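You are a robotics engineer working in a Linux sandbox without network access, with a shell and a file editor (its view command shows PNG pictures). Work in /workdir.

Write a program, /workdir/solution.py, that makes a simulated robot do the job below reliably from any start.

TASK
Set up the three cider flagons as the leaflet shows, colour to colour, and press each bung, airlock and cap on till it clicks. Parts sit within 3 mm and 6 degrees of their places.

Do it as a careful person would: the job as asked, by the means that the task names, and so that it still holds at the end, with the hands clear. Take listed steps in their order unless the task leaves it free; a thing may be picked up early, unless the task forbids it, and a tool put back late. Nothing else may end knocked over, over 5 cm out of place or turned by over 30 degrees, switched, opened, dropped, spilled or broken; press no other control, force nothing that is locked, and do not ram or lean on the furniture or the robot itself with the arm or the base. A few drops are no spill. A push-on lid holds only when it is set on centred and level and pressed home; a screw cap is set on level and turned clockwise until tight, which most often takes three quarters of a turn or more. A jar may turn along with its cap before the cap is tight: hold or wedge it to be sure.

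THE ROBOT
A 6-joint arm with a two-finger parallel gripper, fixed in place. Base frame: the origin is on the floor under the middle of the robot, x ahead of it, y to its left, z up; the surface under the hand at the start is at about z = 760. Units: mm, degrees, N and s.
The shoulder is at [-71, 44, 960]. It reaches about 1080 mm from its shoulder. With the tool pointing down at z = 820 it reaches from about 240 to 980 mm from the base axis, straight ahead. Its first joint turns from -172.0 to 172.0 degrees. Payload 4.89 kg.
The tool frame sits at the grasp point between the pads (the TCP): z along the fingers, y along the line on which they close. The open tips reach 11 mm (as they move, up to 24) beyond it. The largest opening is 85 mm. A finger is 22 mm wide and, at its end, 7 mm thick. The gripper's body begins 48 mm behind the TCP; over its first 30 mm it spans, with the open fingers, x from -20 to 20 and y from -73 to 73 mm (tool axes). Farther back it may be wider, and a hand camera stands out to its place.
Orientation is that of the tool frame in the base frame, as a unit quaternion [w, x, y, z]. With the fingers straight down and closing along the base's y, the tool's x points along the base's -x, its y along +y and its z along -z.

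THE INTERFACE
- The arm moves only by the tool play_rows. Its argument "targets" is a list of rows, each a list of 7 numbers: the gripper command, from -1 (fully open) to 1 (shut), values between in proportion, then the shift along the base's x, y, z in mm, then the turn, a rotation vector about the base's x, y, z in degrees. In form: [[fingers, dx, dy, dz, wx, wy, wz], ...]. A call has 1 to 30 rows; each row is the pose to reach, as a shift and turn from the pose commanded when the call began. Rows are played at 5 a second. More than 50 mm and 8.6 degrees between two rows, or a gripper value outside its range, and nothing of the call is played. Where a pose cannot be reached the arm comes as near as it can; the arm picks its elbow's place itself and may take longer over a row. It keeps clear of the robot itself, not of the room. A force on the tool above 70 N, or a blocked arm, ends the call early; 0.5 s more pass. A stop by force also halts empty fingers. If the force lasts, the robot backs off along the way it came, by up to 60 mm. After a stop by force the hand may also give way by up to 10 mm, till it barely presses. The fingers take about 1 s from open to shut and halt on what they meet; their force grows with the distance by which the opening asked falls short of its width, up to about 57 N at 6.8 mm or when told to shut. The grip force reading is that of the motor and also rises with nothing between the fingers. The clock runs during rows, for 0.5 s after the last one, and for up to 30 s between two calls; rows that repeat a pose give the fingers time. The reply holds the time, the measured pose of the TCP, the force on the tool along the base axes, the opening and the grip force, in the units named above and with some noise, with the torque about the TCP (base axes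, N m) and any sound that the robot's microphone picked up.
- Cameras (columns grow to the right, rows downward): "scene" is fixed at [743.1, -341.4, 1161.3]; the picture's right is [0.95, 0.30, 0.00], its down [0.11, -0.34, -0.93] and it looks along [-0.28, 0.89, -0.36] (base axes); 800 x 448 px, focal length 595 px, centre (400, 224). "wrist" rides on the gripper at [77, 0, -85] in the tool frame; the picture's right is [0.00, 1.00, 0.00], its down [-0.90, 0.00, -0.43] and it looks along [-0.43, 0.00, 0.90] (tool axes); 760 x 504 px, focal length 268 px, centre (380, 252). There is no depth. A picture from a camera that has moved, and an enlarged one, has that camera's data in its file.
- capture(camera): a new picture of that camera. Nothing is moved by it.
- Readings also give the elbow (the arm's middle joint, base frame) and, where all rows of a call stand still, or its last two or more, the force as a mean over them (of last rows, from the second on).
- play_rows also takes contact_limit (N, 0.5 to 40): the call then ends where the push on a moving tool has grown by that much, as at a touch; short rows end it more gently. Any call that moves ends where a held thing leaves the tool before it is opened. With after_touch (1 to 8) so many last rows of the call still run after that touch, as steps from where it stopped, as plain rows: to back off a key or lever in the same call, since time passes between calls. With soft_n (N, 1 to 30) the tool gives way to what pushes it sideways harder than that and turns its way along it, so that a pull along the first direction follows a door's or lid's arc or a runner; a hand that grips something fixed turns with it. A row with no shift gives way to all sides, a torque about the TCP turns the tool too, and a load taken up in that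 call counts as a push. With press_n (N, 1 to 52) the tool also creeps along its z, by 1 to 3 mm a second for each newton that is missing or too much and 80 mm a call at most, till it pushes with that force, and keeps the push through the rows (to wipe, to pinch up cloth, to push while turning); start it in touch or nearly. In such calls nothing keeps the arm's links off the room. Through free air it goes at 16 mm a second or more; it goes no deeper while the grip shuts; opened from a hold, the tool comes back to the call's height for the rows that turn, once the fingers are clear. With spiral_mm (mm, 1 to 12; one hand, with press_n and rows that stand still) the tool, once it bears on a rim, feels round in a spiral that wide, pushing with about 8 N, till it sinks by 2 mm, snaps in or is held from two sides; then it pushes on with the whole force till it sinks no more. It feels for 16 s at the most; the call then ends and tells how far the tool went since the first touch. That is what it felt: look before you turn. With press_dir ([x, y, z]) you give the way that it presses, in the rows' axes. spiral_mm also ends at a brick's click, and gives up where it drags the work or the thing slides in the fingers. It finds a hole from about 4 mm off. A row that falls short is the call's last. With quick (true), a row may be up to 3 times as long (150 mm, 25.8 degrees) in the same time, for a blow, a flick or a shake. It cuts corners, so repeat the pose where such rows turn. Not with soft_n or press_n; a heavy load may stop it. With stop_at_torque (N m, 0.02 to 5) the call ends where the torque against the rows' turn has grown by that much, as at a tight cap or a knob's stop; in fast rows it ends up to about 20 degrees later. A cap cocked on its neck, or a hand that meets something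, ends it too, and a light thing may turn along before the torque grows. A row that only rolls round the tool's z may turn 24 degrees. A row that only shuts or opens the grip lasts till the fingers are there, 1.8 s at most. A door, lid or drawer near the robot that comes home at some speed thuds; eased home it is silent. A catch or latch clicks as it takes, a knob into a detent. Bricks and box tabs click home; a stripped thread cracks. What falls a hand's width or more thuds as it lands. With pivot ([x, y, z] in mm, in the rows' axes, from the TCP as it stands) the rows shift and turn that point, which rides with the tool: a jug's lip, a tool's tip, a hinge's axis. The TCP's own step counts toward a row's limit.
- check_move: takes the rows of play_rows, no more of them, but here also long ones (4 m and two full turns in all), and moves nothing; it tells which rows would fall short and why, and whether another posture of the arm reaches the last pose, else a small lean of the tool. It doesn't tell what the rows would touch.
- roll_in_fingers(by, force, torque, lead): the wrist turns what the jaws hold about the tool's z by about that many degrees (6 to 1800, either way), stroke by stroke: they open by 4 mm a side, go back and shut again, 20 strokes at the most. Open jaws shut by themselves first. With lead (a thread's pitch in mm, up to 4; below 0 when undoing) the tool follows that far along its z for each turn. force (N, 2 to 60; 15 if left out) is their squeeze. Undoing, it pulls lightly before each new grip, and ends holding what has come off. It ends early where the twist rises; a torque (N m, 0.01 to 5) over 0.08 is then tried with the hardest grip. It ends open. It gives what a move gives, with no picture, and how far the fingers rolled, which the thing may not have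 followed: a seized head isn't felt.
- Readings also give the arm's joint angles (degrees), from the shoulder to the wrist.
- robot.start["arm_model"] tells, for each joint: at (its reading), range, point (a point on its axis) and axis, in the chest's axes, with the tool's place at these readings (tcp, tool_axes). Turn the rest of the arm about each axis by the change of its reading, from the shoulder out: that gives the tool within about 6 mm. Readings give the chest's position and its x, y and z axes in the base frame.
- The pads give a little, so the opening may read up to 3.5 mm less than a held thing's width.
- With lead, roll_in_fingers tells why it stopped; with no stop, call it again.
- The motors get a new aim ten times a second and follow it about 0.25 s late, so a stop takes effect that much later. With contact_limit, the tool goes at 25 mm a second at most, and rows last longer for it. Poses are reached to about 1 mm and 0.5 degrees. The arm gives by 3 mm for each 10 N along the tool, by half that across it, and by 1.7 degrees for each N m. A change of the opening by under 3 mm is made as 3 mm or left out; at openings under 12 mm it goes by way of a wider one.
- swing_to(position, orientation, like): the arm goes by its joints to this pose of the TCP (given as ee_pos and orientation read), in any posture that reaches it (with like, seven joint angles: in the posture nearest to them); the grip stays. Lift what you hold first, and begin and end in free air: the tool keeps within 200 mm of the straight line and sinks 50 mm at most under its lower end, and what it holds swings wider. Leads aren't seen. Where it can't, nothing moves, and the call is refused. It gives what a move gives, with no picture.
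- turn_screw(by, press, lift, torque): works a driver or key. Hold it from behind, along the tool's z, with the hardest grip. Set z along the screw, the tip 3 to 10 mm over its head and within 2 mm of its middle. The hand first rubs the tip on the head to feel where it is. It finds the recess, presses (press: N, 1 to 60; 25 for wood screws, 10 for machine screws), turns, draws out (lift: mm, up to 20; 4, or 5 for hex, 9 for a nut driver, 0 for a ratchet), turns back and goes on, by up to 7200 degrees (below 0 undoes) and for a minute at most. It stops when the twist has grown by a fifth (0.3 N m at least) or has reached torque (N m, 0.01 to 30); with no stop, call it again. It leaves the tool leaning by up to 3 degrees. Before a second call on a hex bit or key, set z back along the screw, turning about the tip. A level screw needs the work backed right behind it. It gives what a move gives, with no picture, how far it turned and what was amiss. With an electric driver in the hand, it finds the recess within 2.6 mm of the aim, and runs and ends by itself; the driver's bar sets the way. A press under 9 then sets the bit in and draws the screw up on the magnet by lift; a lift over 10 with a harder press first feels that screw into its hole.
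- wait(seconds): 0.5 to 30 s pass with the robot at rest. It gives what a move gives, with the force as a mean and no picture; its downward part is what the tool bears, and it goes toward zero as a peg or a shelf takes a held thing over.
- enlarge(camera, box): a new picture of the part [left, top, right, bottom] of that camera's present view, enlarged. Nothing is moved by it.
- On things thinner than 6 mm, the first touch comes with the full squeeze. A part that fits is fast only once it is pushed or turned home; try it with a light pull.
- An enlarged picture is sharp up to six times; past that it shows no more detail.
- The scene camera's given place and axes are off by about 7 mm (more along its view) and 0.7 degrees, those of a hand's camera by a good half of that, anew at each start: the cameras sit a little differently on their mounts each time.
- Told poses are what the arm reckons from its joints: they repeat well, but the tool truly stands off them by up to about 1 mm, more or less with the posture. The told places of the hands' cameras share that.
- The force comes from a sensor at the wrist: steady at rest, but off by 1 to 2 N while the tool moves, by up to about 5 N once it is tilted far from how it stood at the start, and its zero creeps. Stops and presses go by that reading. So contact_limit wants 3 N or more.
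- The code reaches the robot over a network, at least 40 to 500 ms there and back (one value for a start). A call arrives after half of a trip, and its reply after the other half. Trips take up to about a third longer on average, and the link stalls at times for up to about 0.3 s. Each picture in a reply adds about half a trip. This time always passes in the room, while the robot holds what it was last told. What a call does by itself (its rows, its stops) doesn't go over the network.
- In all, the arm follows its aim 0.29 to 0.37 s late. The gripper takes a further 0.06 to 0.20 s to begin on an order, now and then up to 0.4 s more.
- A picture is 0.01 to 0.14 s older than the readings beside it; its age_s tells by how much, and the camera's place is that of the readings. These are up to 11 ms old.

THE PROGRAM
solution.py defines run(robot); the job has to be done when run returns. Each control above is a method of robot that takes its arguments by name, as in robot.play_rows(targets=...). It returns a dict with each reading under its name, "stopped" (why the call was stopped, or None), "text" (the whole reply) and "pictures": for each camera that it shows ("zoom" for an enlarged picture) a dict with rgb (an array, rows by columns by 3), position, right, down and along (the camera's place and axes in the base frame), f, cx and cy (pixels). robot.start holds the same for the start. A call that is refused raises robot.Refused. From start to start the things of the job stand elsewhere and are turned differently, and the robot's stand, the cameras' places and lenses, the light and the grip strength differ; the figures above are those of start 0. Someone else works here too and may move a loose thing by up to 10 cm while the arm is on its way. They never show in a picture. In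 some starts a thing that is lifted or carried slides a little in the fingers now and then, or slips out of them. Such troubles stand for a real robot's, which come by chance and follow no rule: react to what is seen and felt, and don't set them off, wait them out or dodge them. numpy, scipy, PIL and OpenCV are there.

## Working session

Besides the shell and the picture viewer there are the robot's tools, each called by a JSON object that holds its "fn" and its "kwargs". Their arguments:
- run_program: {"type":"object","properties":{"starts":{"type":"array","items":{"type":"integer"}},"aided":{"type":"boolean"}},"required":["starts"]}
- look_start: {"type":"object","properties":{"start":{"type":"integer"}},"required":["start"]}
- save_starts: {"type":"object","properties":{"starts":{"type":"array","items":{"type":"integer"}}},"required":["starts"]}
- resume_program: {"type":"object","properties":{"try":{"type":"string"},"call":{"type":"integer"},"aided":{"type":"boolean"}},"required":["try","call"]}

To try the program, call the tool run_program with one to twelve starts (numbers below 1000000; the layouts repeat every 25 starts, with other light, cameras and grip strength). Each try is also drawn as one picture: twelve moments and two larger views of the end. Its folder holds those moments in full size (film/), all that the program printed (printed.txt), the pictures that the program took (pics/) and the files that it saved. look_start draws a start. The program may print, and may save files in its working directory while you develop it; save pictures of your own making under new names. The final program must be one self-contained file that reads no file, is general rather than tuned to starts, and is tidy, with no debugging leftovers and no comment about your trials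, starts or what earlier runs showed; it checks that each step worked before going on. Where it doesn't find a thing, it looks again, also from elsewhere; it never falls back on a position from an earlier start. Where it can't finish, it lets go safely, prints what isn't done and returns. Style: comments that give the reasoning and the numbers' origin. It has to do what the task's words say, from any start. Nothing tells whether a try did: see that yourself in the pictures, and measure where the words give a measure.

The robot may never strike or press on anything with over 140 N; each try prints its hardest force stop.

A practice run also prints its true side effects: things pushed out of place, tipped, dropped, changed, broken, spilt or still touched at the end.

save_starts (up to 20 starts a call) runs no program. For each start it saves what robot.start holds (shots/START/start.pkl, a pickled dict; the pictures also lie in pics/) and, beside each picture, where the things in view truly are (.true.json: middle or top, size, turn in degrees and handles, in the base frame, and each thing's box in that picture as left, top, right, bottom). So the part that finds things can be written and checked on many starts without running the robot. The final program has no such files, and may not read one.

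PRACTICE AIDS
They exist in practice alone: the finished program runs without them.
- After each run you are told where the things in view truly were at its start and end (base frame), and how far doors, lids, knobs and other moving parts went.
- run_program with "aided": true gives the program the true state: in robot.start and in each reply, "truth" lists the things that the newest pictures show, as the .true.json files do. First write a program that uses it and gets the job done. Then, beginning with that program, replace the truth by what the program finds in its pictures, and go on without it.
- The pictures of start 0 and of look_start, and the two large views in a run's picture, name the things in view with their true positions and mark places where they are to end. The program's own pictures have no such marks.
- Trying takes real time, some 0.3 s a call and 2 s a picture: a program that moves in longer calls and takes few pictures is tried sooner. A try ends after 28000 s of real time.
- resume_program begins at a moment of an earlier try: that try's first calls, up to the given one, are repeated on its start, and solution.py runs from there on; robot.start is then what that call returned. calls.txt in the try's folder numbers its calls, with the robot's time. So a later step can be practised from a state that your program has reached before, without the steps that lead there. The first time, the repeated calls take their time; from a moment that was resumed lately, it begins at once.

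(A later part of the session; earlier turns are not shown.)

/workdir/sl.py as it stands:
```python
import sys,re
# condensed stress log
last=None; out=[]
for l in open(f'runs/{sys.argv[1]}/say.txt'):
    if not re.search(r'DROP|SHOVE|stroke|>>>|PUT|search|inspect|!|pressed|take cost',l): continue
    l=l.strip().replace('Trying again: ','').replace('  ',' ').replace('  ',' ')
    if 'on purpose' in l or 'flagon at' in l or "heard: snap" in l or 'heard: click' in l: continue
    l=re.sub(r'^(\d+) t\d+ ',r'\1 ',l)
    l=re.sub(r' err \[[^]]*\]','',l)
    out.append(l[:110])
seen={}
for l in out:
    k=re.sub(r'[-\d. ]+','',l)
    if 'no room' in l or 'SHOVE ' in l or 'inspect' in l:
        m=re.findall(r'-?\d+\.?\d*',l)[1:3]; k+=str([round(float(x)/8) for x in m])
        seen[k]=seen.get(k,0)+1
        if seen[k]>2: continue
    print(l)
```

```bash
cd /workdir && awk '($1>=297 && $1<=304) || ($1>=499 && $1<=505)|| ($1>=519 && $1<=524) || ($1>=576 && $1<=583) || ($1>=740 && $1<=745)' runs/047_start23/trace.txt | cut -c1-230; python sl.py 047_start1 | head -130
```

```text
297 t831.0 n3 d [0. 0. 0.] at [697.2 -33.3 845.8] miss [-0.2  0.1  0.2] F [ 2.6 -1.7 -1.6] T [0.35, 0.16, 0.24] gap 0.0/46  
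298 t836.1 n20 d [28.7 43.2 -7.8] at [725.6  10.7 838. ] miss [-0.6  0.9  0.2] F [ 1.4 -2.2 -1. ] T [0.35, -0.01, 0.16] gap 0.0/46  
299 t840.1 n15 d [ 5.7 29.8 -1.9] at [732.   40.1 836. ] miss [0.1 0.6 0.1] F [ 2.1 -2.8 -1.1] T [0.39, -0.01, 0.25] gap 0.0/46  
300 t844.4 n14 d [ 28.3  -0.  -28.3] at [759.1  39.5 807.8] miss [-1.1 -0.   0.2] F [ 1.2 -1.7 -0.3] T [0.25, -0.06, 0.13] gap 0.0/45 3.0 stopped in row 14: the force on the tool changed by as much 
301 t845.9 n2 d [ 0.   0.  -1.5] at [758.8  39.6 807.4] miss [-0.3  0.1  1.1] F [ 0.8 -1.5  0.7] T [0.27, -0.1, 0.13] gap 0.0/47  
302 t849.0 n10 d [-40.   0.   0.] at [719.1  39.7 806.4] miss [0.  0.2 0.1] F [ 2.7 -2.  -1. ] T [0.3, 0.07, 0.16] gap 0.0/46 8.0 
303 t850.9 n4 d [-28.2  -0.   28.3] at [691.3  39.8 834.2] miss [ 0.4  0.3 -0.4] F [ 2.3 -2.1 -0.7] T [0.32, 0.05, 0.17] gap 0.0/46  
304 t855.8 n18 d [19.5 68.3 48.5] at [710.6 108.2 883.1] miss [ 0.2  0.4 -0.1] F [ 0.3 -1.3  0.6] T [0.24, -0.02, 0.04] gap 0.0/46  
499 t1457.5 n3 d [0. 0. 0.] at [890.3  22.7 882.3] miss [-0.4  0.4 -0.5] F [-0.2  0.2  1.8] T [0.11, -0.08, -0.01] gap 0.0/46  
500 t1462.6 n20 d [ -4.7  10.7 -36.7] at [885.4  33.7 845.8] miss [-0.5  0.7 -0.3] F [-0.1  0.5  0.9] T [-0.06, -0.1, 0.01] gap 0.0/45  
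501 t1465.7 n10 d [ -8.1   3.6 -18.4] at [877.9  36.9 827.2] miss [ 0.   0.3 -0.5] F [-0.9  0.8  1.9] T [-0.13, -0.26, 0.05] gap 0.0/46  
502 t1469.5 n14 d [ -7.3  -7.3 -38.6] at [870.1  30.  788.8] miss [-0.5  0.7 -0.3] F [-1.1  1.7  1.6] T [-0.23, -0.24, 0.08] gap 0.0/46 3.0 
503 t1472.0 n11 d [ 28.3 -28.3   0. ] at [883.6  17.3 792.5] miss [-15.2  16.3   3.4] F [-1.1  1.3  3.3] T [-0.12, -0.16, 0.03] gap 0.0/45 8.0 stopped in row 7: the force on the tool changed by as much a
504 t1473.8 n4 d [ 7.1  7.4 38.7] at [890.2  24.7 830.8] miss [-0.5 -0.  -0.4] F [-0.9  0.7  1.7] T [-0.1, -0.23, 0.02] gap 0.0/46  
505 t1477.3 n11 d [  7.4 -26.9  52.5] at [898.2  -2.1 883.4] miss [ 0.1  0.1 -0.2] F [-1.3  1.   2.3] T [-0.06, -0.34, 0.08] gap 0.0/46  
519 t1526.2 n3 d [0. 0. 0.] at [877.   21.8 881.6] miss [ 0.3  0.1 -0.7] F [-0.6  1.2  2.3] T [-0.1, -0.21, 0.05] gap 0.0/46  
520 t1529.8 n12 d [  2.7  14.6 -55.7] at [879.3  36.1 826.8] miss [-0.1 -0.3  0.2] F [-0.4  0.6  1.7] T [-0.03, -0.2, 0.02] gap 0.0/46  
521 t1533.7 n14 d [ -7.3  -7.3 -38.6] at [872.   29.1 787.9] miss [-0.1  0.  -0. ] F [-0.7  0.4  2.4] T [-0.03, -0.19, 0.02] gap 0.0/46 3.0 
522 t1535.8 n11 d [ 28.3 -28.3   0. ] at [882.7  19.8 791.2] miss [-17.7  19.    3.3] F [-1.   0.8  3.6] T [-0.02, -0.16, 0.01] gap 0.0/46 8.0 stopped in row 6: the force on the tool changed by as much a
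523 t1537.7 n4 d [ 7.4  7.3 38.6] at [890.   27.4 829.8] miss [-0.1  0.3 -0. ] F [-0.6  0.3  1.3] T [-0.04, -0.17, 0.0] gap 0.0/46  
524 t1541.2 n11 d [  6.7 -26.2  53.7] at [897.5   0.8 883.4] miss [ 0.6 -0.1 -0.1] F [-1.   1.2  2.9] T [-0.1, -0.21, 0.06] gap 0.0/45  
576 t1747.9 n3 d [0. 0. 0.] at [890.8  -7.2 882.8] miss [-0.6  0.1 -0.4] F [ 1.8 -0.7 -0.4] T [0.12, 0.22, 0.03] gap 0.0/46  
577 t1753.1 n20 d [-3.3 14.4 -1.4] at [888.2   7.2 881.4] miss [ 0.2  0.  -0.4] F [ 0.5 -0.7  0.3] T [0.11, 0.01, -0.01] gap 0.0/46  
578 t1758.2 n20 d [-10.2  17.1 -29.1] at [877.7  24.3 851.6] miss [-0.2  0.1 -1.1] F [0.3 0.2 1. ] T [-0.05, -0.01, -0.03] gap 0.0/46  
579 t1760.3 n5 d [  0.   0. -25.] at [877.9  24.2 827. ] miss [ 0.  -0.  -0.6] F [0.6 0.4 0.9] T [-0.08, -0.01, -0.02] gap 0.0/46  
580 t1764.2 n14 d [  0.   0. -40.] at [877.7  24.3 786.7] miss [-0.2  0.1 -0.9] F [0.3 0.2 0.4] T [-0.04, -0.02, -0.02] gap 0.0/46 3.0 
581 t1766.4 n10 d [ 20.  -34.6   0. ] at [886.7  10.3 787.6] miss [-11.2  20.7  -0. ] F [0.4 0.1 0.4] T [-0.05, 0.01, -0.02] gap 0.0/45 8.0 stopped in row 7: the force on the tool changed by as much a
582 t1768.5 n5 d [-0.   0.1 40. ] at [885.9   9.6 827.3] miss [-0.8 -0.8 -0.3] F [0.4 0.1 1.5] T [-0.02, 0.0, -0.03] gap 0.0/46  
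583 t1772.4 n13 d [-7.  -1.  51.7] at [879.4   8.9 878.8] miss [-0.3 -0.5 -0.5] F [-0.4  0.4  2.1] T [0.05, -0.14, 0.0] gap 0.0/46  
740 t2216.2 n3 d [0. 0. 0.] at [913.1 107.7 871.2] miss [ 0.6  0.7 -0.4] F [-0.7  0.1  2.5] T [0.15, -0.16, -0.02] gap 0.0/45  
741 t2220.9 n18 d [-22.  -60.6 -40.2] at [890.6  47.  831.7] miss [0.1 0.6 0.3] F [0.4 0.1 0.8] T [-0.11, -0.01, -0.02] gap 0.0/45  
742 t2224.8 n14 d [ -7.3   7.3 -38.6] at [883.7  53.8 793.1] miss [0.5 0.1 0.3] F [ 0.  -0.2  1.6] T [-0.06, -0.1, -0.03] gap 0.0/45 3.0 
743 t2228.1 n11 d [ 28.3 -28.3   0. ] at [911.5  25.5 792.6] miss [ 0.   0.1 -0.2] F [-0.5 -0.2  0.8] T [-0.08, -0.14, -0.06] gap 0.0/45 8.0 
744 t2230.2 n5 d [ 7.3 -7.3 38.6] at [919.1  18.2 831.2] miss [ 0.3  0.1 -0.2] F [ 0.4 -0.6  0.2] T [0.0, -0.02, -0.06] gap 0.0/45  
745 t2235.5 n20 d [-211.6  133.6   24. ] at [707.8 152.1 855.5] miss [0.6 0.4 0.1] F [-1.5  0.7  2.7] T [0.09, -0.42, 0.13] gap 0.0/45  
33 inspect yellow airlock at [118.7 4.9 21.5] tilt 90/90 m0.34 free
33 take cost 2.6 lean 15/0 open 50/50
55 inspect blue airlock at [181.2 15.1 15.8] tilt 91/90 m0.27 free
55 take cost 12.1 lean 1/0 open 85/85
80 take cost 0.3 lean 0/0 open 52/52
113 take cost 3.9 lean 30/30 open 52/52
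146 take cost 0.0 lean 0/0 open 52/52
176 inspect red bung at [-115.7 72.4 13. ] tilt 0/0 m0.50
176 take cost 10.5 lean 0/0 open 49/49
187 DROP red bung over [-135.2 -48.6 132.8]
188 ! ['heard: thud'] F [0.2, -0.2, -0.1]
201 search 0 missing []
207 inspect red bung at [-116.3 -284.8 13.1] tilt 179/180 m0.95 free
207 take cost 15.7 lean 59/30 open 49/49
231 inspect red bung at [-193.3 -190. 14.2] tilt 90/90 m0.45 free
231 take cost 6.3 lean 45/45 open 49/49
254 inspect red bung at [-192.7 -189.5 13. ] tilt 0/0 m0.75
254 take cost 1.6 lean 0/0 open 49/49
266 DROP red bung over [-191. -67. 132.8]
267 ! ['heard: thud'] F [0.1, -0.8, 0.2]
281 search 0 missing []
287 inspect yellow bung at [ -38. -246.2 13. ] tilt 0/0 m0.85
287 take cost 1.6 lean 0/0 open 49/49
299 DROP yellow bung over [-56.9 -1.2 132.8]
300 ! ['heard: thud'] F [0.4, -0.8, 0.2]
313 search 0 missing [('yellow', 'bung')]
320 >>> the yellow bung is no longer where it was seen
349 search 1 missing [('yellow', 'bung')]
357 >>> the yellow bung is no longer where it was seen
363 inspect blue bung at [-19.6 96.7 13. ] tilt 0/0 m0.80
363 take cost 2.4 lean 0/0 open 49/49
375 DROP blue bung over [146.3 33.8 132.8]
376 ! ['heard: thud'] F [0.4, -0.4, 0.2]
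390 search 2 missing [('yellow', 'bung')]
421 search 3 missing [('yellow', 'bung')]
428 inspect blue bung at [252.6 118.8 13.1] tilt 65/66 m0.33 free
428 take cost 12.3 lean 37/30 open 37/49
452 inspect blue bung at [ -61.6 -294.8 13. ] tilt 0/0 m0.74
452 take cost 1.6 lean 0/0 open 49/49
466 DROP blue bung over [ 57.1 78.5 132.8]
467 ! ['heard: thud'] F [0.3, -0.3, 0.2]
480 search 4 missing [('yellow', 'bung')]
488 inspect red bung at [-190. -66.4 13. ] tilt 0/0 m0.85
488 take cost 1.6 lean 0/0 open 49/49
522 pressed red bung SILENT
599 search 5 missing [('yellow', 'bung')]
606 >>> the yellow bung is no longer where it was seen
619 search 6 missing [('yellow', 'bung')]
626 >>> the yellow bung is no longer where it was seen
655 search 7 missing [('yellow', 'bung')]
662 >>> the yellow bung is no longer where it was seen
668 inspect blue bung at [21.8 77.5 14.6] tilt 90/90 m0.43 free
668 >>> the blue bung has to be laid better first
674 inspect blue bung at [21.3 77.4 14.5] tilt 90/90 m0.35 free
674 SHOVE blue bung from [21.3 77.4 14.5] axis [ 0.9 0.4 -0. ]
674 stroke [34.6 20.1 0. ] lean 15 push
679 SHOVED blue bung to [43.3 90.1 14.5]
685 inspect blue bung at [34.2 83.8 14.5] tilt 90/90 m0.45 free
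685 take cost 20.6 lean 21/15 open 37/49
708 inspect blue bung at [-189.2 -194.8 14.1] tilt 91/90 m0.42 free
708 take cost 6.1 lean 46/45 open 49/49
731 inspect blue bung at [-187.8 -193.2 13. ] tilt 0/0 m0.72
731 take cost 1.6 lean 0/0 open 49/49
770 pressed blue bung clicked
813 search 8 missing [('yellow', 'bung')]
820 >>> the yellow bung is no longer where it was seen
850 search 9 missing [('yellow', 'bung')]
857 >>> the yellow bung is no longer where it was seen
863 inspect red airlock at [ 20.1 -123.8 15.9] tilt 92/91 m0.35 free
863 take cost 5.9 lean 32/60 open 50/50
875 DROP red airlock over [-75.6 34.7 132. ]
876 ! ['heard: thud'] F [-0.1, 0.0, -1.3]
890 search 0 missing [('yellow', 'bung')]
898 inspect red airlock at [ 0.2 80.1 15.3] tilt 91/91 m0.33 free
898 SHOVE red airlock from [ 0.2 80.1 15.3] axis [ 1. 0.3 -0. ]
898 stroke [-34.7 19.9 0. ] lean 15 push
903 SHOVED red airlock to [-34.3 99.9 15.3]
915 inspect red airlock at [-13.3 96.7 15.8] tilt 90/90 m0.12 free
915 take cost 21.4 lean 15/75 open 42/50
949 pressed red airlock clicked
966 inspect blue airlock at [ -78.2 -203.2 16. ] tilt 92/91 m0.15 free
966 take cost 4.6 lean 47/45 open 50/50
978 DROP blue airlock over [129.1 54.1 132. ]
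979 ! ['heard: thud'] F [2.7, 1.5, 2.8]
993 search 0 missing [('yellow', 'bung')]
1001 inspect blue airlock at [195.4 121.6 16. ] tilt 90/90 m0.21 free
1001 take cost 17.1 lean 21/75 open 42/50
1034 pressed blue airlock clicked
1048 inspect red cap at [321.3 -6.1 6.5] tilt 0/0 m0.93
1048 take cost 4.6 lean 0/0 open 58/58
1056 >>> the fingers shut to 35 mm on the red cap
1069 inspect red cap at [292.4 62. 6.5] tilt 0/0 m0.96
1069 take cost 4.6 lean 0/0 open 58/58
1082 DROP red cap over [-132.4 11.7 193.5]
1083 ! ['heard: thud'] F [-0.3, 0.2, 1.0]
1097 search 0 missing [('red', 'cap'), ('yellow', 'bung')]
1104 >>> the red cap is no longer where it was seen
1133 search 1 missing [('red', 'cap'), ('yellow', 'bung')]
1139 inspect blue cap at [ 51.2 -189.8 6.5] tilt 0/0 m0.90
1139 take cost 4.6 lean 0/0 open 58/58
1153 DROP blue cap over [ 89.9 -9.1 193.5]
1154 ! ['heard: thud, thud'] F [-0.4, 0.3, 1.3]
1155 ! ['heard: thud'] F [-0.5, 0.4, 1.1]
1168 search 2 missing [('red', 'cap'), ('yellow', 'bung'), ('blue', 'cap')]
1175 >>> the blue cap is no longer where it was seen
1207 search 3 missing [('red', 'cap'), ('yellow', 'bung'), ('blue', 'cap')]
1214 >>> the blue cap is no longer where it was seen
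1227 search 4 missing [('red', 'cap'), ('yellow', 'bung'), ('blue', 'cap')]
1234 >>> the red cap is no longer where it was seen
1263 search 5 missing [('red', 'cap'), ('yellow', 'bung'), ('blue', 'cap')]
1270 >>> the red cap is no longer where it was seen
1283 search 6 missing [('red', 'cap'), ('yellow', 'bung'), ('blue', 'cap')]
1291 >>> the red cap is no longer where it was seen
1320 search 5 missing [('red', 'cap'), ('yellow', 'bung'), ('blue', 'cap')]
1327 >>> the blue cap is no longer where it was seen
1342 search 6 missing [('red', 'cap'), ('yellow', 'bung'), ('blue', 'cap')]
1349 >>> the blue cap is no longer where it was seen
1378 search 7 missing [('yellow', 'bung'), ('blue', 'cap')]
1385 >>> the blue cap is no longer where it was seen
1392 >>> the red cap is no longer where it was seen
1407 search 0 missing [('red', 'cap'), ('yellow', 'bung'), ('blue', 'cap')]
1414 >>> the red cap is no longer where it was seen
1428 search 8 missing [('red', 'cap'), ('yellow', 'bung'), ('blue', 'cap')]
1435 >>> the red cap is no longer where it was seen
1465 search 9 missing [('red', 'cap'), ('yellow', 'bung'), ('blue', 'cap')]
1472 >>> the blue cap is no longer where it was seen
1484 search 10 missing [('red', 'cap'), ('yellow', 'bung'), ('blue', 'cap')]
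1491 >>> the blue cap is no longer where it was seen
1515 >>> Not done: the yellow bung is not in place; the yellow airlock is not in place; the red cap is not in 
1515 >>> end t 3593 cpu 423
```

```bash
cd /workdir && cat src/b_shapes.py
```

```text
# ------------------------------------------------------------------------------------------
# Shapes. Each thing is a few convex pieces with a paint. The same pieces are matched to the
# pictures and used to keep the hand clear. The sizes were measured in enlarged pictures.
# ------------------------------------------------------------------------------------------

COLOURS = ("red", "yellow", "blue")
KINDS = ("flagon", "bung", "airlock", "cap")           # in the leaflet's order

# Turned parts, as (paint, [(height above the lower end, radius), ...]); "own" is the set's colour.
PROFILES = {
    "flagon": [("stone", [(0, 38), (4, 42), (73, 42)]),
               ("own", [(73, 42), (85, 42), (91.3, 39), (115, 17)]),
               ("own", [(115, 17), (135, 17)])],
    "bung": [("own", [(0, 8.5), (2, 10), (13, 10)]),
             ("own", [(13, 15.5), (26, 15.5)])],
    "airlock": [("own", [(0, 3), (3, 4.5), (22, 4.5)]),
                ("own", [(22, 10), (27, 16), (34, 16)]),
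                ("white", [(34, 16), (70, 16)])],               # the clear cup looks pale
    "cap": [("own", [(0, 20), (12, 20), (13, 19)])],
}
LENGTH = {kind: pieces[-1][1][-1][0] for kind, pieces in PROFILES.items()}
RADIUS = {kind: max(r for _, rings in pieces for _, r in rings) for kind, pieces in PROFILES.items()}

# Each part's cylinder for the pads: from, to (mm along it), its width, and spots to aim at.
GRIPPED = {"flagon": (115, 135, 34, (125, 128)), "bung": (13, 26, 31, (16, 18.5, 20, 23)),
           "airlock": (27, 70, 32, (42, 54)), "cap": (0, 13, 40, (3, 5.5, 7.5, 10))}

# The tray's own axes: x along the wells, y away from the ledge with the colour labels.
TRAY_TOP, WELL_FLOOR, WELL_RADIUS, WELL_PITCH = 20.0, 6.0, 43.0, 108.0

# The height of each part's lower end above the mat when it is home, and when it just meets
# what takes it. The plug and the stem go in all the way, the cap's skirt takes 8.5 mm of the cup.
SEATED = {"flagon": WELL_FLOOR, "bung": 128.0, "airlock": 132.0, "cap": 193.5}
MOUTH = {"flagon": TRAY_TOP, "bung": 141.0, "airlock": 154.0, "cap": 202.0}


class Piece:
    def __init__(self, paint, points):
        self.paint = paint
        self.points = np.array(points, float)
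        self.hull = ConvexHull(self.points)
        self.faces = np.unique(self.hull.equations.round(4), axis=0)

    def entry(self, origin, rays):
        """At what multiple of each ray it enters the piece; inf for a miss."""
        room = -origin @ self.faces[:, :3].T - self.faces[:, 3]
        rate = rays @ self.faces[:, :3].T + 1e-9
        crossing = room / rate
        enter = np.where(rate < 0, crossing, 0.0).max(axis=1)
        leave = np.where(rate > 0, crossing, np.inf).min(axis=1)
        return np.where(enter < leave, enter, np.inf)

    def skin(self, spacing):
        """Points all over the surface, about `spacing` apart, with all corners among them."""
        points = []
        for a, b, c in self.points[self.hull.simplices]:
            n = int(2 * max(np.linalg.norm(e) for e in (b - a, c - b, a - c)) / spacing) + 1
            i, j = np.triu_indices(n + 1)
            points.append(a + np.outer(i, b - a) / n + np.outer(n - j, c - a) / n)
        points = np.vstack(points)
        _, first = np.unique(np.round(points / spacing), axis=0, return_index=True)
        return np.vstack([self.points[self.hull.vertices], points[first]])


def turned(paint, rings, at=(0.0, 0.0), sides=36):
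    rim = np.array([heading(360 * i / sides) for i in range(sides)])
    return Piece(paint, np.vstack([r * rim + [*at, s] for s, r in rings]))


def block(paint, xs, ys, zs):
    return Piece(paint, [(x, y, z) for x in xs for y in ys for z in zs])


SHAPES = {kind: [turned(*piece) for piece in pieces] for kind, pieces in PROFILES.items()}
SHAPES["tray"] = [block("wood", (-165, 165), (-58, 58), (0, TRAY_TOP)),
                  block("wood", (-165, 165), (-80, -58), (0, 6))]
SHAPES["stand"] = [block("wood", (-21, 21), (-80, 80), (0, 7))] + [
    turned("wood", [(7, 13), (30, 13)], at=(0, y), sides=16) for y in (-55, 0, 55)]
# The leaflet is a board that leans back on a strut; its origin is the middle of its foot line.
SHAPES["leaflet"] = [Piece("white", [(x, y, z) for x in (-210, 210)
                                     for y, z in ((0, 6), (3, 0), (152, 265), (156, 263))]),
                     Piece("strut", [(x, y, z) for x in (-210, 210)
                                     for y, z in ((3, 0), (156, 263), (193, 0))])]
SHAPES["label"] = [block("own", (-34, 34), (-8.5, 8.5), (0, 0.2))]


@cache
def stack_shape(count):
    """A flagon with the parts that are home on it: the first `count` kinds."""
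    return [Piece(piece.paint, piece.points + UP * (SEATED[kind] - WELL_FLOOR))
            for kind in KINDS[:count] for piece in SHAPES[kind]]


@cache
def hand_shape(gap):
    """The gripper in the tool's axes, after its description and its pictures."""
    half, tip = gap / 2, tip_reach(gap)
    pieces = []
    for side in (-1, 1):
        outlines = [(11, [(half, tip), (half + 7, tip), (half, tip - 7), (half + 7, tip - 7)]),
                    (11, [(half, tip - 6.5), (half + 14.5, tip - 6.5),
                          (half, tip - 37.5), (half + 14.5, tip - 37.5)]),
                    (14, [(half + 2, tip - 30), (half + 16, tip - 30), (half + 31, tip - 43),
                          (half + 31, tip - 56), (half + 1, tip - 50)]),
                    (20, [(half + 1, tip - 38), (half + 14, tip - 38), (half + 31, tip - 50),
                          (70, -73), (70, -95), (8, -95)])]
        pieces += [Piece("hand", [(x, side * y, z) for x in (-width, width) for y, z in outline])
                   for width, outline in outlines]
    return pieces + [block("hand", (-20, 20), (-30, 30), (-80, -48)),           # palm
                     turned("hand", [(-165, 39), (-78, 39)], sides=12),         # body
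                     block("hand", (-53, -31), (-14, 14), (-122, -83)),         # cable box
                     block("camera", (30, 97), (-15, 15), (-125, -84))]         # camera on its bracket


# How freely a thing may move in a fit: the spread of its shifts (mm) and turns (degrees).
STANDING = np.array([30.0, 30.0, 0.0, 0.0, 0.0, 10.0])
LOOSE = np.array([20.0, 20.0, 6.0, 10.0, 10.0, 10.0])
IN_FINGERS = np.array([2.0, 0.5, 2.0, 0.5, 3.0, 0.5])       # in the tool's axes


class Thing:
    """A shape at a pose. A part's point is the middle of its lower end, its third axis points
    to its upper end, and a flagon's first axis points through the middle of its label."""

    def __init__(self, kind, colour, pose, pieces=None):
        self.kind, self.colour, self.pose = kind, colour, pose
        self.pieces = pieces or SHAPES[kind]
        self.freedom = STANDING
        corners = np.vstack([piece.points for piece in self.pieces])
        self.local_middle = (corners.min(axis=0) + corners.max(axis=0)) / 2
        self.size = np.linalg.norm(corners - self.local_middle, axis=1).max()

    def __str__(self):
        return f"{self.colour} {self.kind}" if self.colour else self.kind

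    @property
    def key(self):
        return self.colour, self.kind

    @property
    def corners(self):
        return self.world(np.vstack([piece.points for piece in self.pieces]))

    @property
    def axis(self):
        return self.pose[1][:, 2]

    @property
    def middle(self):
        return self.world(self.local_middle)

    def at(self, pose):
        other = copy(self)
        other.pose = pose
        return other

    def world(self, local):
        return self.pose[0] + np.asarray(local, float) @ self.pose[1].T

    def local(self, world):
        return (world - self.pose[0]) @ self.pose[1]

    def paint(self, piece):
        return self.colour if piece.paint == "own" else piece.paint
```

```bash
cd /workdir && for d in runs/0{27,28,29,30,31,32,33,34,35,36,37,39,47}_*; do [ -f $d/say.txt ] && grep -n -B3 -A6 "left the tool; the commanded pose is now the measured one F" $d/say.txt | grep -E "take cost|left the tool.* F|inspect|held gap" | cut -c1-130 | sed "s|^|$(basename $d) |"; done | head -90; ls runs | tail -60 | tr '\n' ' '; head -30 runs/045_start309/calls.txt
```

```text
027_start4 134-625 t1187 inspect yellow airlock at [  40.9 -158.7   15.6] err [-0.7  0.6  0.2] tilt 90/90 m0.95 free
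027_start4 135-625 t1187   take cost 6.3 lean 15/75 open 50/50
027_start4 136:634 t1206    ! [] stopped in row 6: the held thing left the tool; the commanded pose is now the measured one F [-0.6, -0.4, -0
027_start4 139-652 t1247 inspect yellow airlock at [ -46.4 -173.5   16. ] err [-0.8 -0.9  0.6] tilt 91/91 m0.96 free
027_start4 140-652 t1247   take cost 6.4 lean 16/75 open 50/50
027_start4 141-661 t1265   held gap 31.7/38N m0.93 moved [ 0.4  0.2 -0.2] [-0.  -0.6  0.2] err [-0.2 -0.7  1.6] tilt 91/91
027_start4 142-664 t1273   held gap 31.7/39N m0.65 moved [-0.3 -0.   0.4] [ 0.  -0.1  0. ] err [-0.2 -0.3 -0.6] tilt 0/0
027_start6 37-153 t365 inspect blue flagon at [-225.4 -233.    67.5] err [-1.   0.4  1. ] tilt 0/0 label 2 m0.95 
027_start6 38-153 t365   take cost 0.0 lean 0/0 open 52/52
027_start6 39-162 t381   held gap 34.0/51N m0.91 moved [0.2 0.1 0.1] [-0.   1.2  0. ] err [-0.7  1.   0.8] tilt 1/0 label 2
027_start6 40:163 t386    ! [] stopped in row 9: the held thing left the tool; the commanded pose is now the measured one F [-0.1, 0.0, 0.4]
027_start6 45-186 t436 inspect blue flagon at [-200.6 -226.5   67.5] err [-0.9  0.5  1. ] tilt 0/0 label -0 m0.93 
027_start6 46-186 t436   take cost 0.0 lean 0/0 open 52/52
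028_start4 133-606 t1160 inspect red cap at [  -8.  -252.3    6.5] err [-1.6 -0.9  1.1] tilt 0/0 m0.96 
028_start4 134-606 t1160   take cost 4.6 lean 0/0 open 58/58
028_start4 135:616 t1185    ! [] stopped in row 7: the held thing left the tool; the commanded pose is now the measured one F [-0.1, 0.0, -0.
028_start4 138-634 t1223 inspect red cap at [ -45.3 -103.4    6.5] err [-1.3  0.6  1.1] tilt 0/0 m0.96 
028_start4 139-634 t1223   take cost 5.4 lean 0/0 open 58/58
028_start4 140-643 t1240   held gap 40.0/35N m0.86 moved [-0.1  0.1 -0.3] [-0.  -0.4 -0. ] err [-0.7 -0.3  1.1] tilt 0/0
028_start4 141-646 t1249   held gap 40.0/35N m0.87 moved [ 0.  -0.  -0.1] [0.  0.1 0. ] err [1.1 0.1 0.7] tilt 0/1
030_start19 27-129 t333 inspect yellow cap at [ 194.5 -184.5   20.4] err [0.1 1.  1. ] tilt 90/90 m0.96 free
030_start19 28-129 t333   take cost 8.8 lean 60/30 open 58/58
030_start19 29-139 t354   held gap 38.4/23N m0.90 moved [0.1 0.1 0.4] [-0.   0.4  0. ] err [0.1 1.3 0.6] tilt 90/90
030_start19 30:140 t357    ! [] stopped in row 9: the held thing left the tool; the commanded pose is now the measured one F [-0.2, 0.4, 0.7]
030_start19 32-146 t366 inspect blue cap at [  -9.6 -136.1    6.5] err [0.2 0.7 1.1] tilt 0/0 m0.96 
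030_start19 34-152 t374 inspect blue cap at [  -9.6 -136.1    5.1] err [ 0.2  0.7 -0.3] tilt 180/0 m0.96 free
030_start19 35-152 t374   take cost 25.5 lean 30/60 open 58/58
030_start19 36-162 t422   held gap 39.6/30N m0.82 moved [ 0.3  0.  -0.5] [-0.  -0.7  0. ] err [ 0.2 -0.  -0.4] tilt 179/0
031_start12 12-57 t172 inspect blue airlock at [323.3  16.2  15.9] err [-0.1 -0.2  0.4] tilt 90/90 m0.90 free
031_start12 13-57 t172   take cost 0.8 lean 15/15 open 50/50
031_start12 14-67 t197   held gap 31.7/26N m0.85 moved [ 0.1 -0.1  0.1] [-0.  -0.2  0. ] err [-0.6  0.7  0.4] tilt 90/90
031_start12 15:68 t203    ! [] stopped in row 20: the held thing left the tool; the commanded pose is now the measured one F [0.5, -1.4, -0.1]
031_start12 19-92 t259 inspect red flagon at [-242.7  -79.5   67.5] err [-0.8 -0.3  1.1] tilt 0/0 label 1 m0.94 
031_start12 20-92 t259   take cost 0.0 lean 0/0 open 52/52
031_start12 21-103 t287   held gap 34.1/64N m0.88 moved [ 0.7  0.  -0.1] [-0.   0.6 -0. ] err [-0.8  1.2  0.2] tilt 1/0 label 1
031_start19 107-515 t1051 inspect yellow airlock at [342.3  42.9  15.8] err [0.4 1.  0.4] tilt 90/90 m0.93 free
031_start19 108-515 t1051   take cost 8.6 lean 21/75 open 50/50
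031_start19 109-525 t1074   held gap 31.5/41N m0.95 moved [ 0.   0.1 -1.3] [-0.  -0.3  0. ] err [0.2 0.2 1.6] tilt 90/90
031_start19 110:526 t1077    ! ['heard: thud'] stopped in row 11: the held thing left the tool; the commanded pose is now the measured one F [
031_start19 114-548 t1127 inspect yellow airlock at [317.   74.5  15.8] err [-0.1  1.3  0.5] tilt 92/91 m0.94 free
031_start19 115-548 t1127   take cost 5.4 lean 20/21 open 50/50
031_start19 116-558 t1152   held gap 31.5/30N m0.79 moved [-0.4  0.1  0.1] [-0.  -0.3 -0. ] err [-0.   0.5  0.8] tilt 91/91
031_start19 158-707 t1447 inspect yellow cap at [ 210.5 -184.7    6.5] err [0.1 0.6 1.1] tilt 0/0 m0.96 
031_start19 159-707 t1447   take cost 8.0 lean 15/15 open 58/58
031_start19 160-717 t1468   held gap 39.6/30N m0.51 moved [ 0.   0.1 -0.2] [-0.  -0.2  0. ] err [0.8 0.  0.4] tilt 0/0
031_start19 161:718 t1471    ! [] stopped in row 11: the held thing left the tool; the commanded pose is now the measured one F [0.4, 0.2, -0.
031_start19 164-737 t1512 inspect yellow cap at [ 191.4 -192.3    6.5] err [0.3 0.8 1.1] tilt 0/0 m0.96 
031_start19 165-737 t1512   take cost 8.0 lean 15/15 open 58/58
031_start19 166-747 t1535   held gap 39.9/33N m0.89 moved [-0.1  0.  -0.4] [-0.  -0.2 -0. ] err [0.3 0.4 0.7] tilt 0/0
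031_start19 167-750 t1544   held gap 39.9/33N m0.76 moved [-0.1 -0.   0.1] [-0.  -0.1  0. ] err [0.  0.3 0.5] tilt 0/0
034_start22 130:552 t1270    ! [] stopped in row 4: the held thing left the tool; the commanded pose is now the measured one F [-0.8, 1.2, -0.
034_start22 132-559 t1284 inspect blue airlock at [107.   -0.9 166.9] err [-0.   0.3  0.2] tilt 2/0 m0.67 free
034_start24 16-73 t201 inspect red airlock at [-15.7  95.4  16. ] err [-0.8  0.4  0.6] tilt 92/91 m0.96 free
034_start24 17-73 t201   take cost 6.4 lean 17/15 open 38/50
034_start24 18-83 t226   held gap 31.6/25N m0.95 moved [ 0.6 -0.6  0. ] [ 0.  -0.5 -0.2] err [ 0.6 -0.1  0.9] tilt 91/91
034_start24 19:85 t234    ! [] stopped in row 5: the held thing left the tool; the commanded pose is now the measured one F [1.3, 0.6, -0.4]
034_start24 23-107 t287 inspect red flagon at [-240.9  -16.3   67.5] err [-0.9 -0.3  1.1] tilt 0/0 label 0 m0.94 
034_start24 24-107 t287   take cost 0.0 lean 0/0 open 52/52
034_start24 25-117 t308   held gap 33.6/51N m0.89 moved [ 0.9 -0.6 -0.2] [-0.1  0.3 -0. ] err [0.  1.4 0.4] tilt 1/0 label 0
034_start24 139:592 t1264    ! [] stopped in row 4: the held thing left the tool; the commanded pose is now the measured one F [0.1, -0.1, -0.
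034_start24 141-599 t1276 inspect blue airlock at [109.9  -0.9 167. ] err [-0.1 -0.5  0.5] tilt 2/0 m0.68 free
034_start8 112:533 t1113    ! [] stopped in row 4: the held thing left the tool; the commanded pose is now the measured one F [0.6, -0.3, 0.6
034_start8 114-540 t1123 inspect red airlock at [-106.8   -0.3  166.7] err [ 0.  -0.7  0.2] tilt 1/0 m0.71 free
047_start9 18-76 t208 inspect yellow airlock at [110.3  25.7  23.2] err [-1.1 -1.1  1. ] tilt 92/92 m0.50 free
047_start9 19-76 t208   take cost 2.6 lean 15/0 open 50/50
047_start9 20:84 t230    ! [] stopped in row 6: the held thing left the tool; the commanded pose is now the measured one F [0.5, 0.4, 0.6]
047_start9 24-105 t271 inspect yellow airlock at [121.9  13.   22.5] err [ 0.  -1.3  0.3] tilt 94/93 m0.37 free
047_start9 25-105 t271   take cost 1.4 lean 19/15 open 50/50
047_start9 26-114 t292   held gap 32.0/28N m0.94 moved [ 0.5 -0.4 -0.6] [ 0.  -0.3 -0.2] err [-0.5  0.7  1.8] tilt 93/93
034_start13 034_start17 034_start22 034_start24 034_start37 034_start41 034_start8 035_start17 036_start0 036_start17 036_start4 036_start9 037_start4 038_start100 038_start102 038_start104 038_start106 038_start110 038_start112 038_start116 038_start117 038_start118 038_start121 038_start123 039_start100 039_start104 039_start121 039_start139 040_start121 041_start121 042_start201 042_start203 042_start205 042_start207 042_start208 042_start209 042_start211 042_start213 042_start215 042_start219 042_start220 042_start222 043_start208 044_start208 045_start301 045_start302 045_start306 045_start308 045_start309 045_start310 045_start314 045_start315 045_start317 045_start322 045_start323 045_start324 047_start1 047_start14 047_start23 047_start9 1 1.3 s play_rows
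2 6.1 s play_rows
3 6.1 s capture
4 10.7 s play_rows
5 10.8 s capture
6 15.6 s play_rows
7 15.7 s capture
8 20.4 s play_rows
9 20.4 s capture
10 24.8 s play_rows
11 24.8 s capture
12 29.1 s play_rows
13 29.2 s capture
14 34.0 s play_rows
15 37.8 s play_rows
16 38.0 s capture
17 60.5 s play_rows
18 64.4 s play_rows
19 64.5 s capture
20 69.3 s play_rows
21 71.4 s play_rows
22 71.5 s capture
23 76.1 s play_rows
24 76.2 s capture
25 81.1 s play_rows
26 83.8 s play_rows
27 83.8 s capture
28 100.2 s play_rows
29 100.3 s capture
30 100.4 s enlarge
```

```bash
cd /workdir && python sl.py 047_start14 | grep -v "take cost\|search\|thud" | head -100; grep -n "def fit_in_fingers" -A32 src/*.py | cut -d- -f3- | cut -c1-130; cat mc.py
```

```text
32 inspect red airlock at [285.6 58.9 15.9] tilt 90/90 m0.31 free
54 inspect red cap at [-168.2 -234.9 6.5] tilt 0/0 m0.96
78 inspect yellow airlock at [ 46.1 -106.9 16.6] tilt 90/90 m0.10 free
84 inspect red bung at [ 64.6 -138.7 13. ] tilt 0/0 m0.72
105 inspect yellow cap at [153.8 104.5 6.5] tilt 0/0 m0.85
229 inspect red bung at [321.1 35.6 13. ] tilt 0/0 m0.84
240 DROP red bung over [-85.3 -7.9 132.8]
261 inspect red bung at [ -42. -100.4 14.9] tilt 90/90 m0.56 free
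261 >>> the red bung has to be laid better first
267 inspect red bung at [ -42. -100.1 14.6] tilt 90/90 m0.55 free
290 inspect yellow bung at [-155. 106.4 13. ] tilt 0/0 m0.81
304 DROP yellow bung over [ 69.4 65.6 132.8]
327 inspect yellow bung at [107.6 120.8 14.3] tilt 91/90 m0.37 free
351 inspect yellow bung at [-238.1 106.4 14.8] tilt 92/90 m0.48 free
373 inspect yellow bung at [-233.9 106.7 14.1] tilt 91/90 m0.50 free
394 inspect yellow bung at [-234.3 107.4 13.8] tilt 91/90 m0.46 free
511 DROP yellow bung over [ 41.2 7.7 132.8]
532 inspect blue bung at [ 24.7 -257. 13. ] tilt 0/0 m0.77
543 DROP blue bung over [118.4 -22.7 132.8]
565 inspect blue bung at [ 155.2 -391.2 14. ] tilt 179 m0.97 free
565 SHOVE blue bung from [ 155.2 -391.2 14. ] axis [ 0. 0. -1.]
565 stroke [-34.6 20. 0. ] lean 45 push
571 SHOVED blue bung to [ 121.3 -371.6 14. ]
577 inspect blue bung at [ 125.7 -384.5 13.5] tilt 179/180 m0.96 free
577 SHOVE blue bung from [ 125.7 -384.5 13.5] axis [ 0. 0. -1.]
577 stroke [-40. 0. 0.] lean 30 push
583 SHOVED blue bung to [ 85.5 -384.4 13.5]
589 inspect blue bung at [ 94.4 -387. 13.8] tilt 179 m0.97 free
589 SHOVE blue bung from [ 94.4 -387. 13.8] axis [ 0. 0. -1.]
589 stroke [10.4 38.6 0. ] lean 30 drag
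596 SHOVED blue bung to [ 104.1 -348.1 13.8]
609 inspect blue bung at [ 94.3 -390.2 12.9] tilt 178 m0.96 free
609 SHOVE blue bung from [ 94.3 -390.2 12.9] axis [ 0. 0. -1.]
609 stroke [-38.6 10.4 0. ] lean 30 drag
616 SHOVED blue bung to [ 56. -379.5 12.9]
630 inspect blue bung at [ 93.2 -391.6 12.9] tilt 178/180 m0.96 free
630 SHOVE blue bung from [ 93.2 -391.6 12.9] axis [ 0. 0. -1.]
630 stroke [10.4 38.6 0. ] lean 30 drag
636 SHOVED blue bung to [ 103.7 -354. 12.9]
649 inspect blue bung at [ 92.8 -393.3 13.7] tilt 179/180 m0.97 free
649 stroke [-38.6 10.4 0. ] lean 30 drag
655 SHOVED blue bung to [ 54.4 -383. 13.7]
667 inspect blue bung at [ 90.8 -393.6 13.5] tilt 178/180 m0.97 free
667 SHOVE blue bung from [ 90.8 -393.6 13.5] axis [ 0. 0. -1.]
667 stroke [-38.6 10.4 0. ] lean 30 drag
674 SHOVED blue bung to [ 52.3 -382.9 13.5]
686 inspect blue bung at [ 87.1 -394.9 13.1] tilt 178/180 m0.96 free
686 SHOVE blue bung from [ 87.1 -394.9 13.1] axis [-0. 0. -1.]
686 stroke [-38.6 10.4 0. ] lean 45 drag
693 SHOVED blue bung to [ 50.8 -386.3 13.1]
708 inspect blue bung at [ 86.9 -396. 13.1] tilt 178/180 m0.96 free
708 >>> no grasp brings the blue bung to its place
715 inspect red bung at [321.8 33.1 13. ] tilt 0/0 m0.87
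726 DROP red bung over [-31.7 -36.3 132.8]
755 >>> the red bung is no longer where it was seen
799 >>> the red bung is no longer where it was seen
863 inspect yellow bung at [100.7 128.8 13.7] tilt 66/66 m0.62 free
923 pressed yellow bung SILENT
982 >>> no grasp brings the blue bung to its place
1016 >>> no grasp brings the blue bung to its place
1037 >>> no grasp brings the blue bung to its place
1074 >>> the red bung is no longer where it was seen
1095 inspect red bung at [-106.2 3.8 136.7] tilt 139/0 m0.32 free
1104 >>> no grasp brings the blue bung to its place
1110 >>> no grasp brings the blue bung to its place
1116 inspect yellow airlock at [ 46.9 -107.8 15.6] tilt 90/90 m0.19 free
1128 DROP yellow airlock over [-19.8 11.8 132. ]
1149 inspect yellow airlock at [-115. 100.1 16.5] tilt 90/90 m0.23 free
1180 pressed yellow airlock clicked
1195 inspect yellow cap at [ -17. -188.2 6.5] tilt 0/0 m0.96
1206 DROP yellow cap over [-87.4 64.1 193.5]
1230 inspect yellow cap at [-86.9 130.3 6.3] tilt 179/180 m0.92 free
1255 inspect yellow cap at [ -0.3 -207.5 6.8] tilt 178/180 m0.93 free
1278 inspect yellow cap at [ 1.8 -208.1 7. ] tilt 179/180 m0.95 free
1385 >>> no grasp brings the yellow cap to its place
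1391 >>> no grasp brings the yellow cap to its place
1397 >>> no grasp brings the yellow cap to its place
1403 >>> no grasp brings the yellow cap to its place
1409 >>> no grasp brings the yellow cap to its place
1415 >>> no grasp brings the yellow cap to its place
1442 >>> Not done: the red bung is not in place; the blue bung is not in place; the red airlock is not in plac
1442 >>> end t 4173 cpu 2479
src/d_find.py:277:def fit_in_fingers(part, view, gap, others):
    """The held part's pose in the view. It can only slide and swivel in the plane of the pads."""
    axes, pinch = view.hand.pose[1], part.world(UP * np.mean(GRIPPED[part.kind][:2]))
    across = axes[:, 1] @ part.pose[1]
    squash = np.outer(across, across) * (part.kind == "bung") * max(0.0, 1 - (gap + 1) / GRIPPED["bung"][2])
    near = Thing(part.kind, part.colour, part.pose,
                 [Piece(piece.paint, piece.points - piece.points @ squash) for piece in part.pieces])
    near.freedom = IN_FINGERS
    shifts = np.array(list(product(range(-18, 19, 3), [0], (-3, 0, 3)))) @ axes.T
    guesses = []
    for swivel, slide in product(range(-90, 91, 10), (-9, 0, 9, 18)):
        guess = near.at(shifted(twisted(part.pose, pinch, swivel, axes[:, 1]), slide * axes[:, 2]))
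        scores = support(guess, [view], others, shifts) - abs(swivel) / 900 - abs(slide) / 400
        guesses.append((scores.max(), guess.at(shifted(guess.pose, shifts[scores.argmax()]))))
    # Little of a held part's outline shows, and hardly any before things of its own colours. So it
    # stays as it was unless half of that matches, and a far pose has to match clearly better.
    found = [(0.48, part), (refit(near, [view], others, 6, axes), near)]
    for _, far in sorted(guesses, key=lambda guess: -guess[0])[:4]:
        far.freedom = IN_FINGERS * [3, 1, 3, 1, 3, 1]
        found.append((refit(far, [view], others, 5, axes) - 0.2, far))
    return max(found, key=lambda pair: pair[0])[1].pose


def read_label(flagon, views, others):
    """Turns the flagon's first axis to its label, a paler patch 84 degrees wide from 32 to 61 mm
    up. Where no view shows it, that is to the side least seen. Returns how surely, from 0 to 1,
    the patch and one of its ends were seen."""
    outward = np.array([heading(a) for a in range(360)])
    heights = np.array([27, 29, 34, 36, 40, 45, 50, 57, 59, 64, 66], float)
    skin = flagon.world(RADIUS["flagon"] * outward + heights[:, None, None] * UP)
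    inside, rising = np.zeros(360), np.zeros(360)
    for view in views:
        pixels, depth = view.project(skin)
"""Monte Carlo: parts dropped near the tray; is there a plan? mc.py LAYOUT N STATE"""
from off import *
def mkjob(i):
    vs,truth,things=found(i); st=pickle.load(open(f'shots/{i}/start.pkl','rb'))
    class R: start=st
    j=Job(R); j.fixed=[t for t in things if t.kind not in KINDS]; j.table=Table(j.fixed[0]); j.table.learn_mat(vs); j.table.learn_clutter(vs,things); return j
def drop(j,rng,kind):
    rel=j.table.relief(j.things(),clutter=False); tray=j.table.tray; lv=j.table.level
    while True:
        tilt=rng.choice({'airlock':[90],'bung':[0,66,66,90,180],'cap':[0,180]}[kind]); ax=turn(tilt*heading(rng.uniform(0,360)))@UP
        p=Thing(kind,'red',(np.zeros(3),axes_about(ax))); at=tray.world([rng.uniform(-230,280),rng.uniform(-130,160),0])
        floor=rel.depth(at*[1,1,0],0)
        if floor>lv+21: continue
        p.pose=shifted(p.pose,[*(at-p.middle)[:2],floor-p.corners[:,2].min()])
        sk=lambda:p.world(np.vstack([q.skin(4.) for q in p.pieces])); S=sk()
        if rel.depth(S,0).max()>.5: continue
        d=heading(rng.uniform(0,360))
        for s in range(60):
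            if rel.depth(S+d*(s+1),0).max()>.5: break
        else: continue
        p.pose=shifted(p.pose,d*s)
        if abs(rel.depth(p.middle*[1,1,0],0)-floor)<.5: return p
if __name__=='__main__':
  rng=np.random.default_rng(int(sys.argv[1])); C=Counter()
  for i in map(int,sys.argv[3:]):
    j=mkjob(i)
    for n in range(int(sys.argv[2])):
        kind=KINDS[1+n%3]; cnt=0 if rng.random()<.3 else KINDS.index(kind); j.stacks={}; j.loose={}
        if cnt: j.stacks={c:Thing('flagon',c,j.seat(c,'flagon'),stack_shape(cnt)) for c in COLOURS}
        p=drop(j,rng,kind); j.loose={p.key:p}; at=j.table.tray.local(p.middle); ax=p.axis@j.table.tray.pose[1]; log=[]; t0=time.time(); j.parked.clear(); j.handy.clear()
        for k in range(6):
            if not j.is_awkward(p.key): log.append('ok'); break
            j.parked[p.key]+=1; pl=plan_transfer(j.kinematics,p,p.pose,j.table.relief(j.things(p)),60.) and j.plan_parking(p)
            if pl: p.pose=pl[0]; log.append('park%.0f'%pl[1].cost); continue
            pl=plan_shove(j.kinematics,p,j.table.relief(j.things(p)),j.table.relief([p],clutter=False))
            if not pl: log.append('STUCK'); break
            D=j.table.relief([p],clutter=False).depth(placed(pl[0],hand_skin(0)[0]),0).max()>0
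            p.pose=shifted(p.pose,pl[1]*.9); p.pose=shifted(p.pose,UP*j.table.relief(j.fixed,clutter=False).depth(p.corners,0).max())
            log.append('shove%s%.0f/%.0f'%('D'*bool(D),heading_of(pl[1]@j.table.tray.pose[1]),angle_between(pl[0][1][:,2],-UP)))
        key='STUCK' if log[-1]!='ok' else 'shove' if any('shove' in l for l in log) else 'fine'; C[kind,key]+=1
        if key!='fine': print(i,kind,'stacks',cnt,at.round(),'tilt %.0f head %.0f'%(angle_between(ax,UP),heading_of(ax)),*log,'%.0fs'%(time.time()-t0),flush=True)
  print(sorted(C.items()))
```

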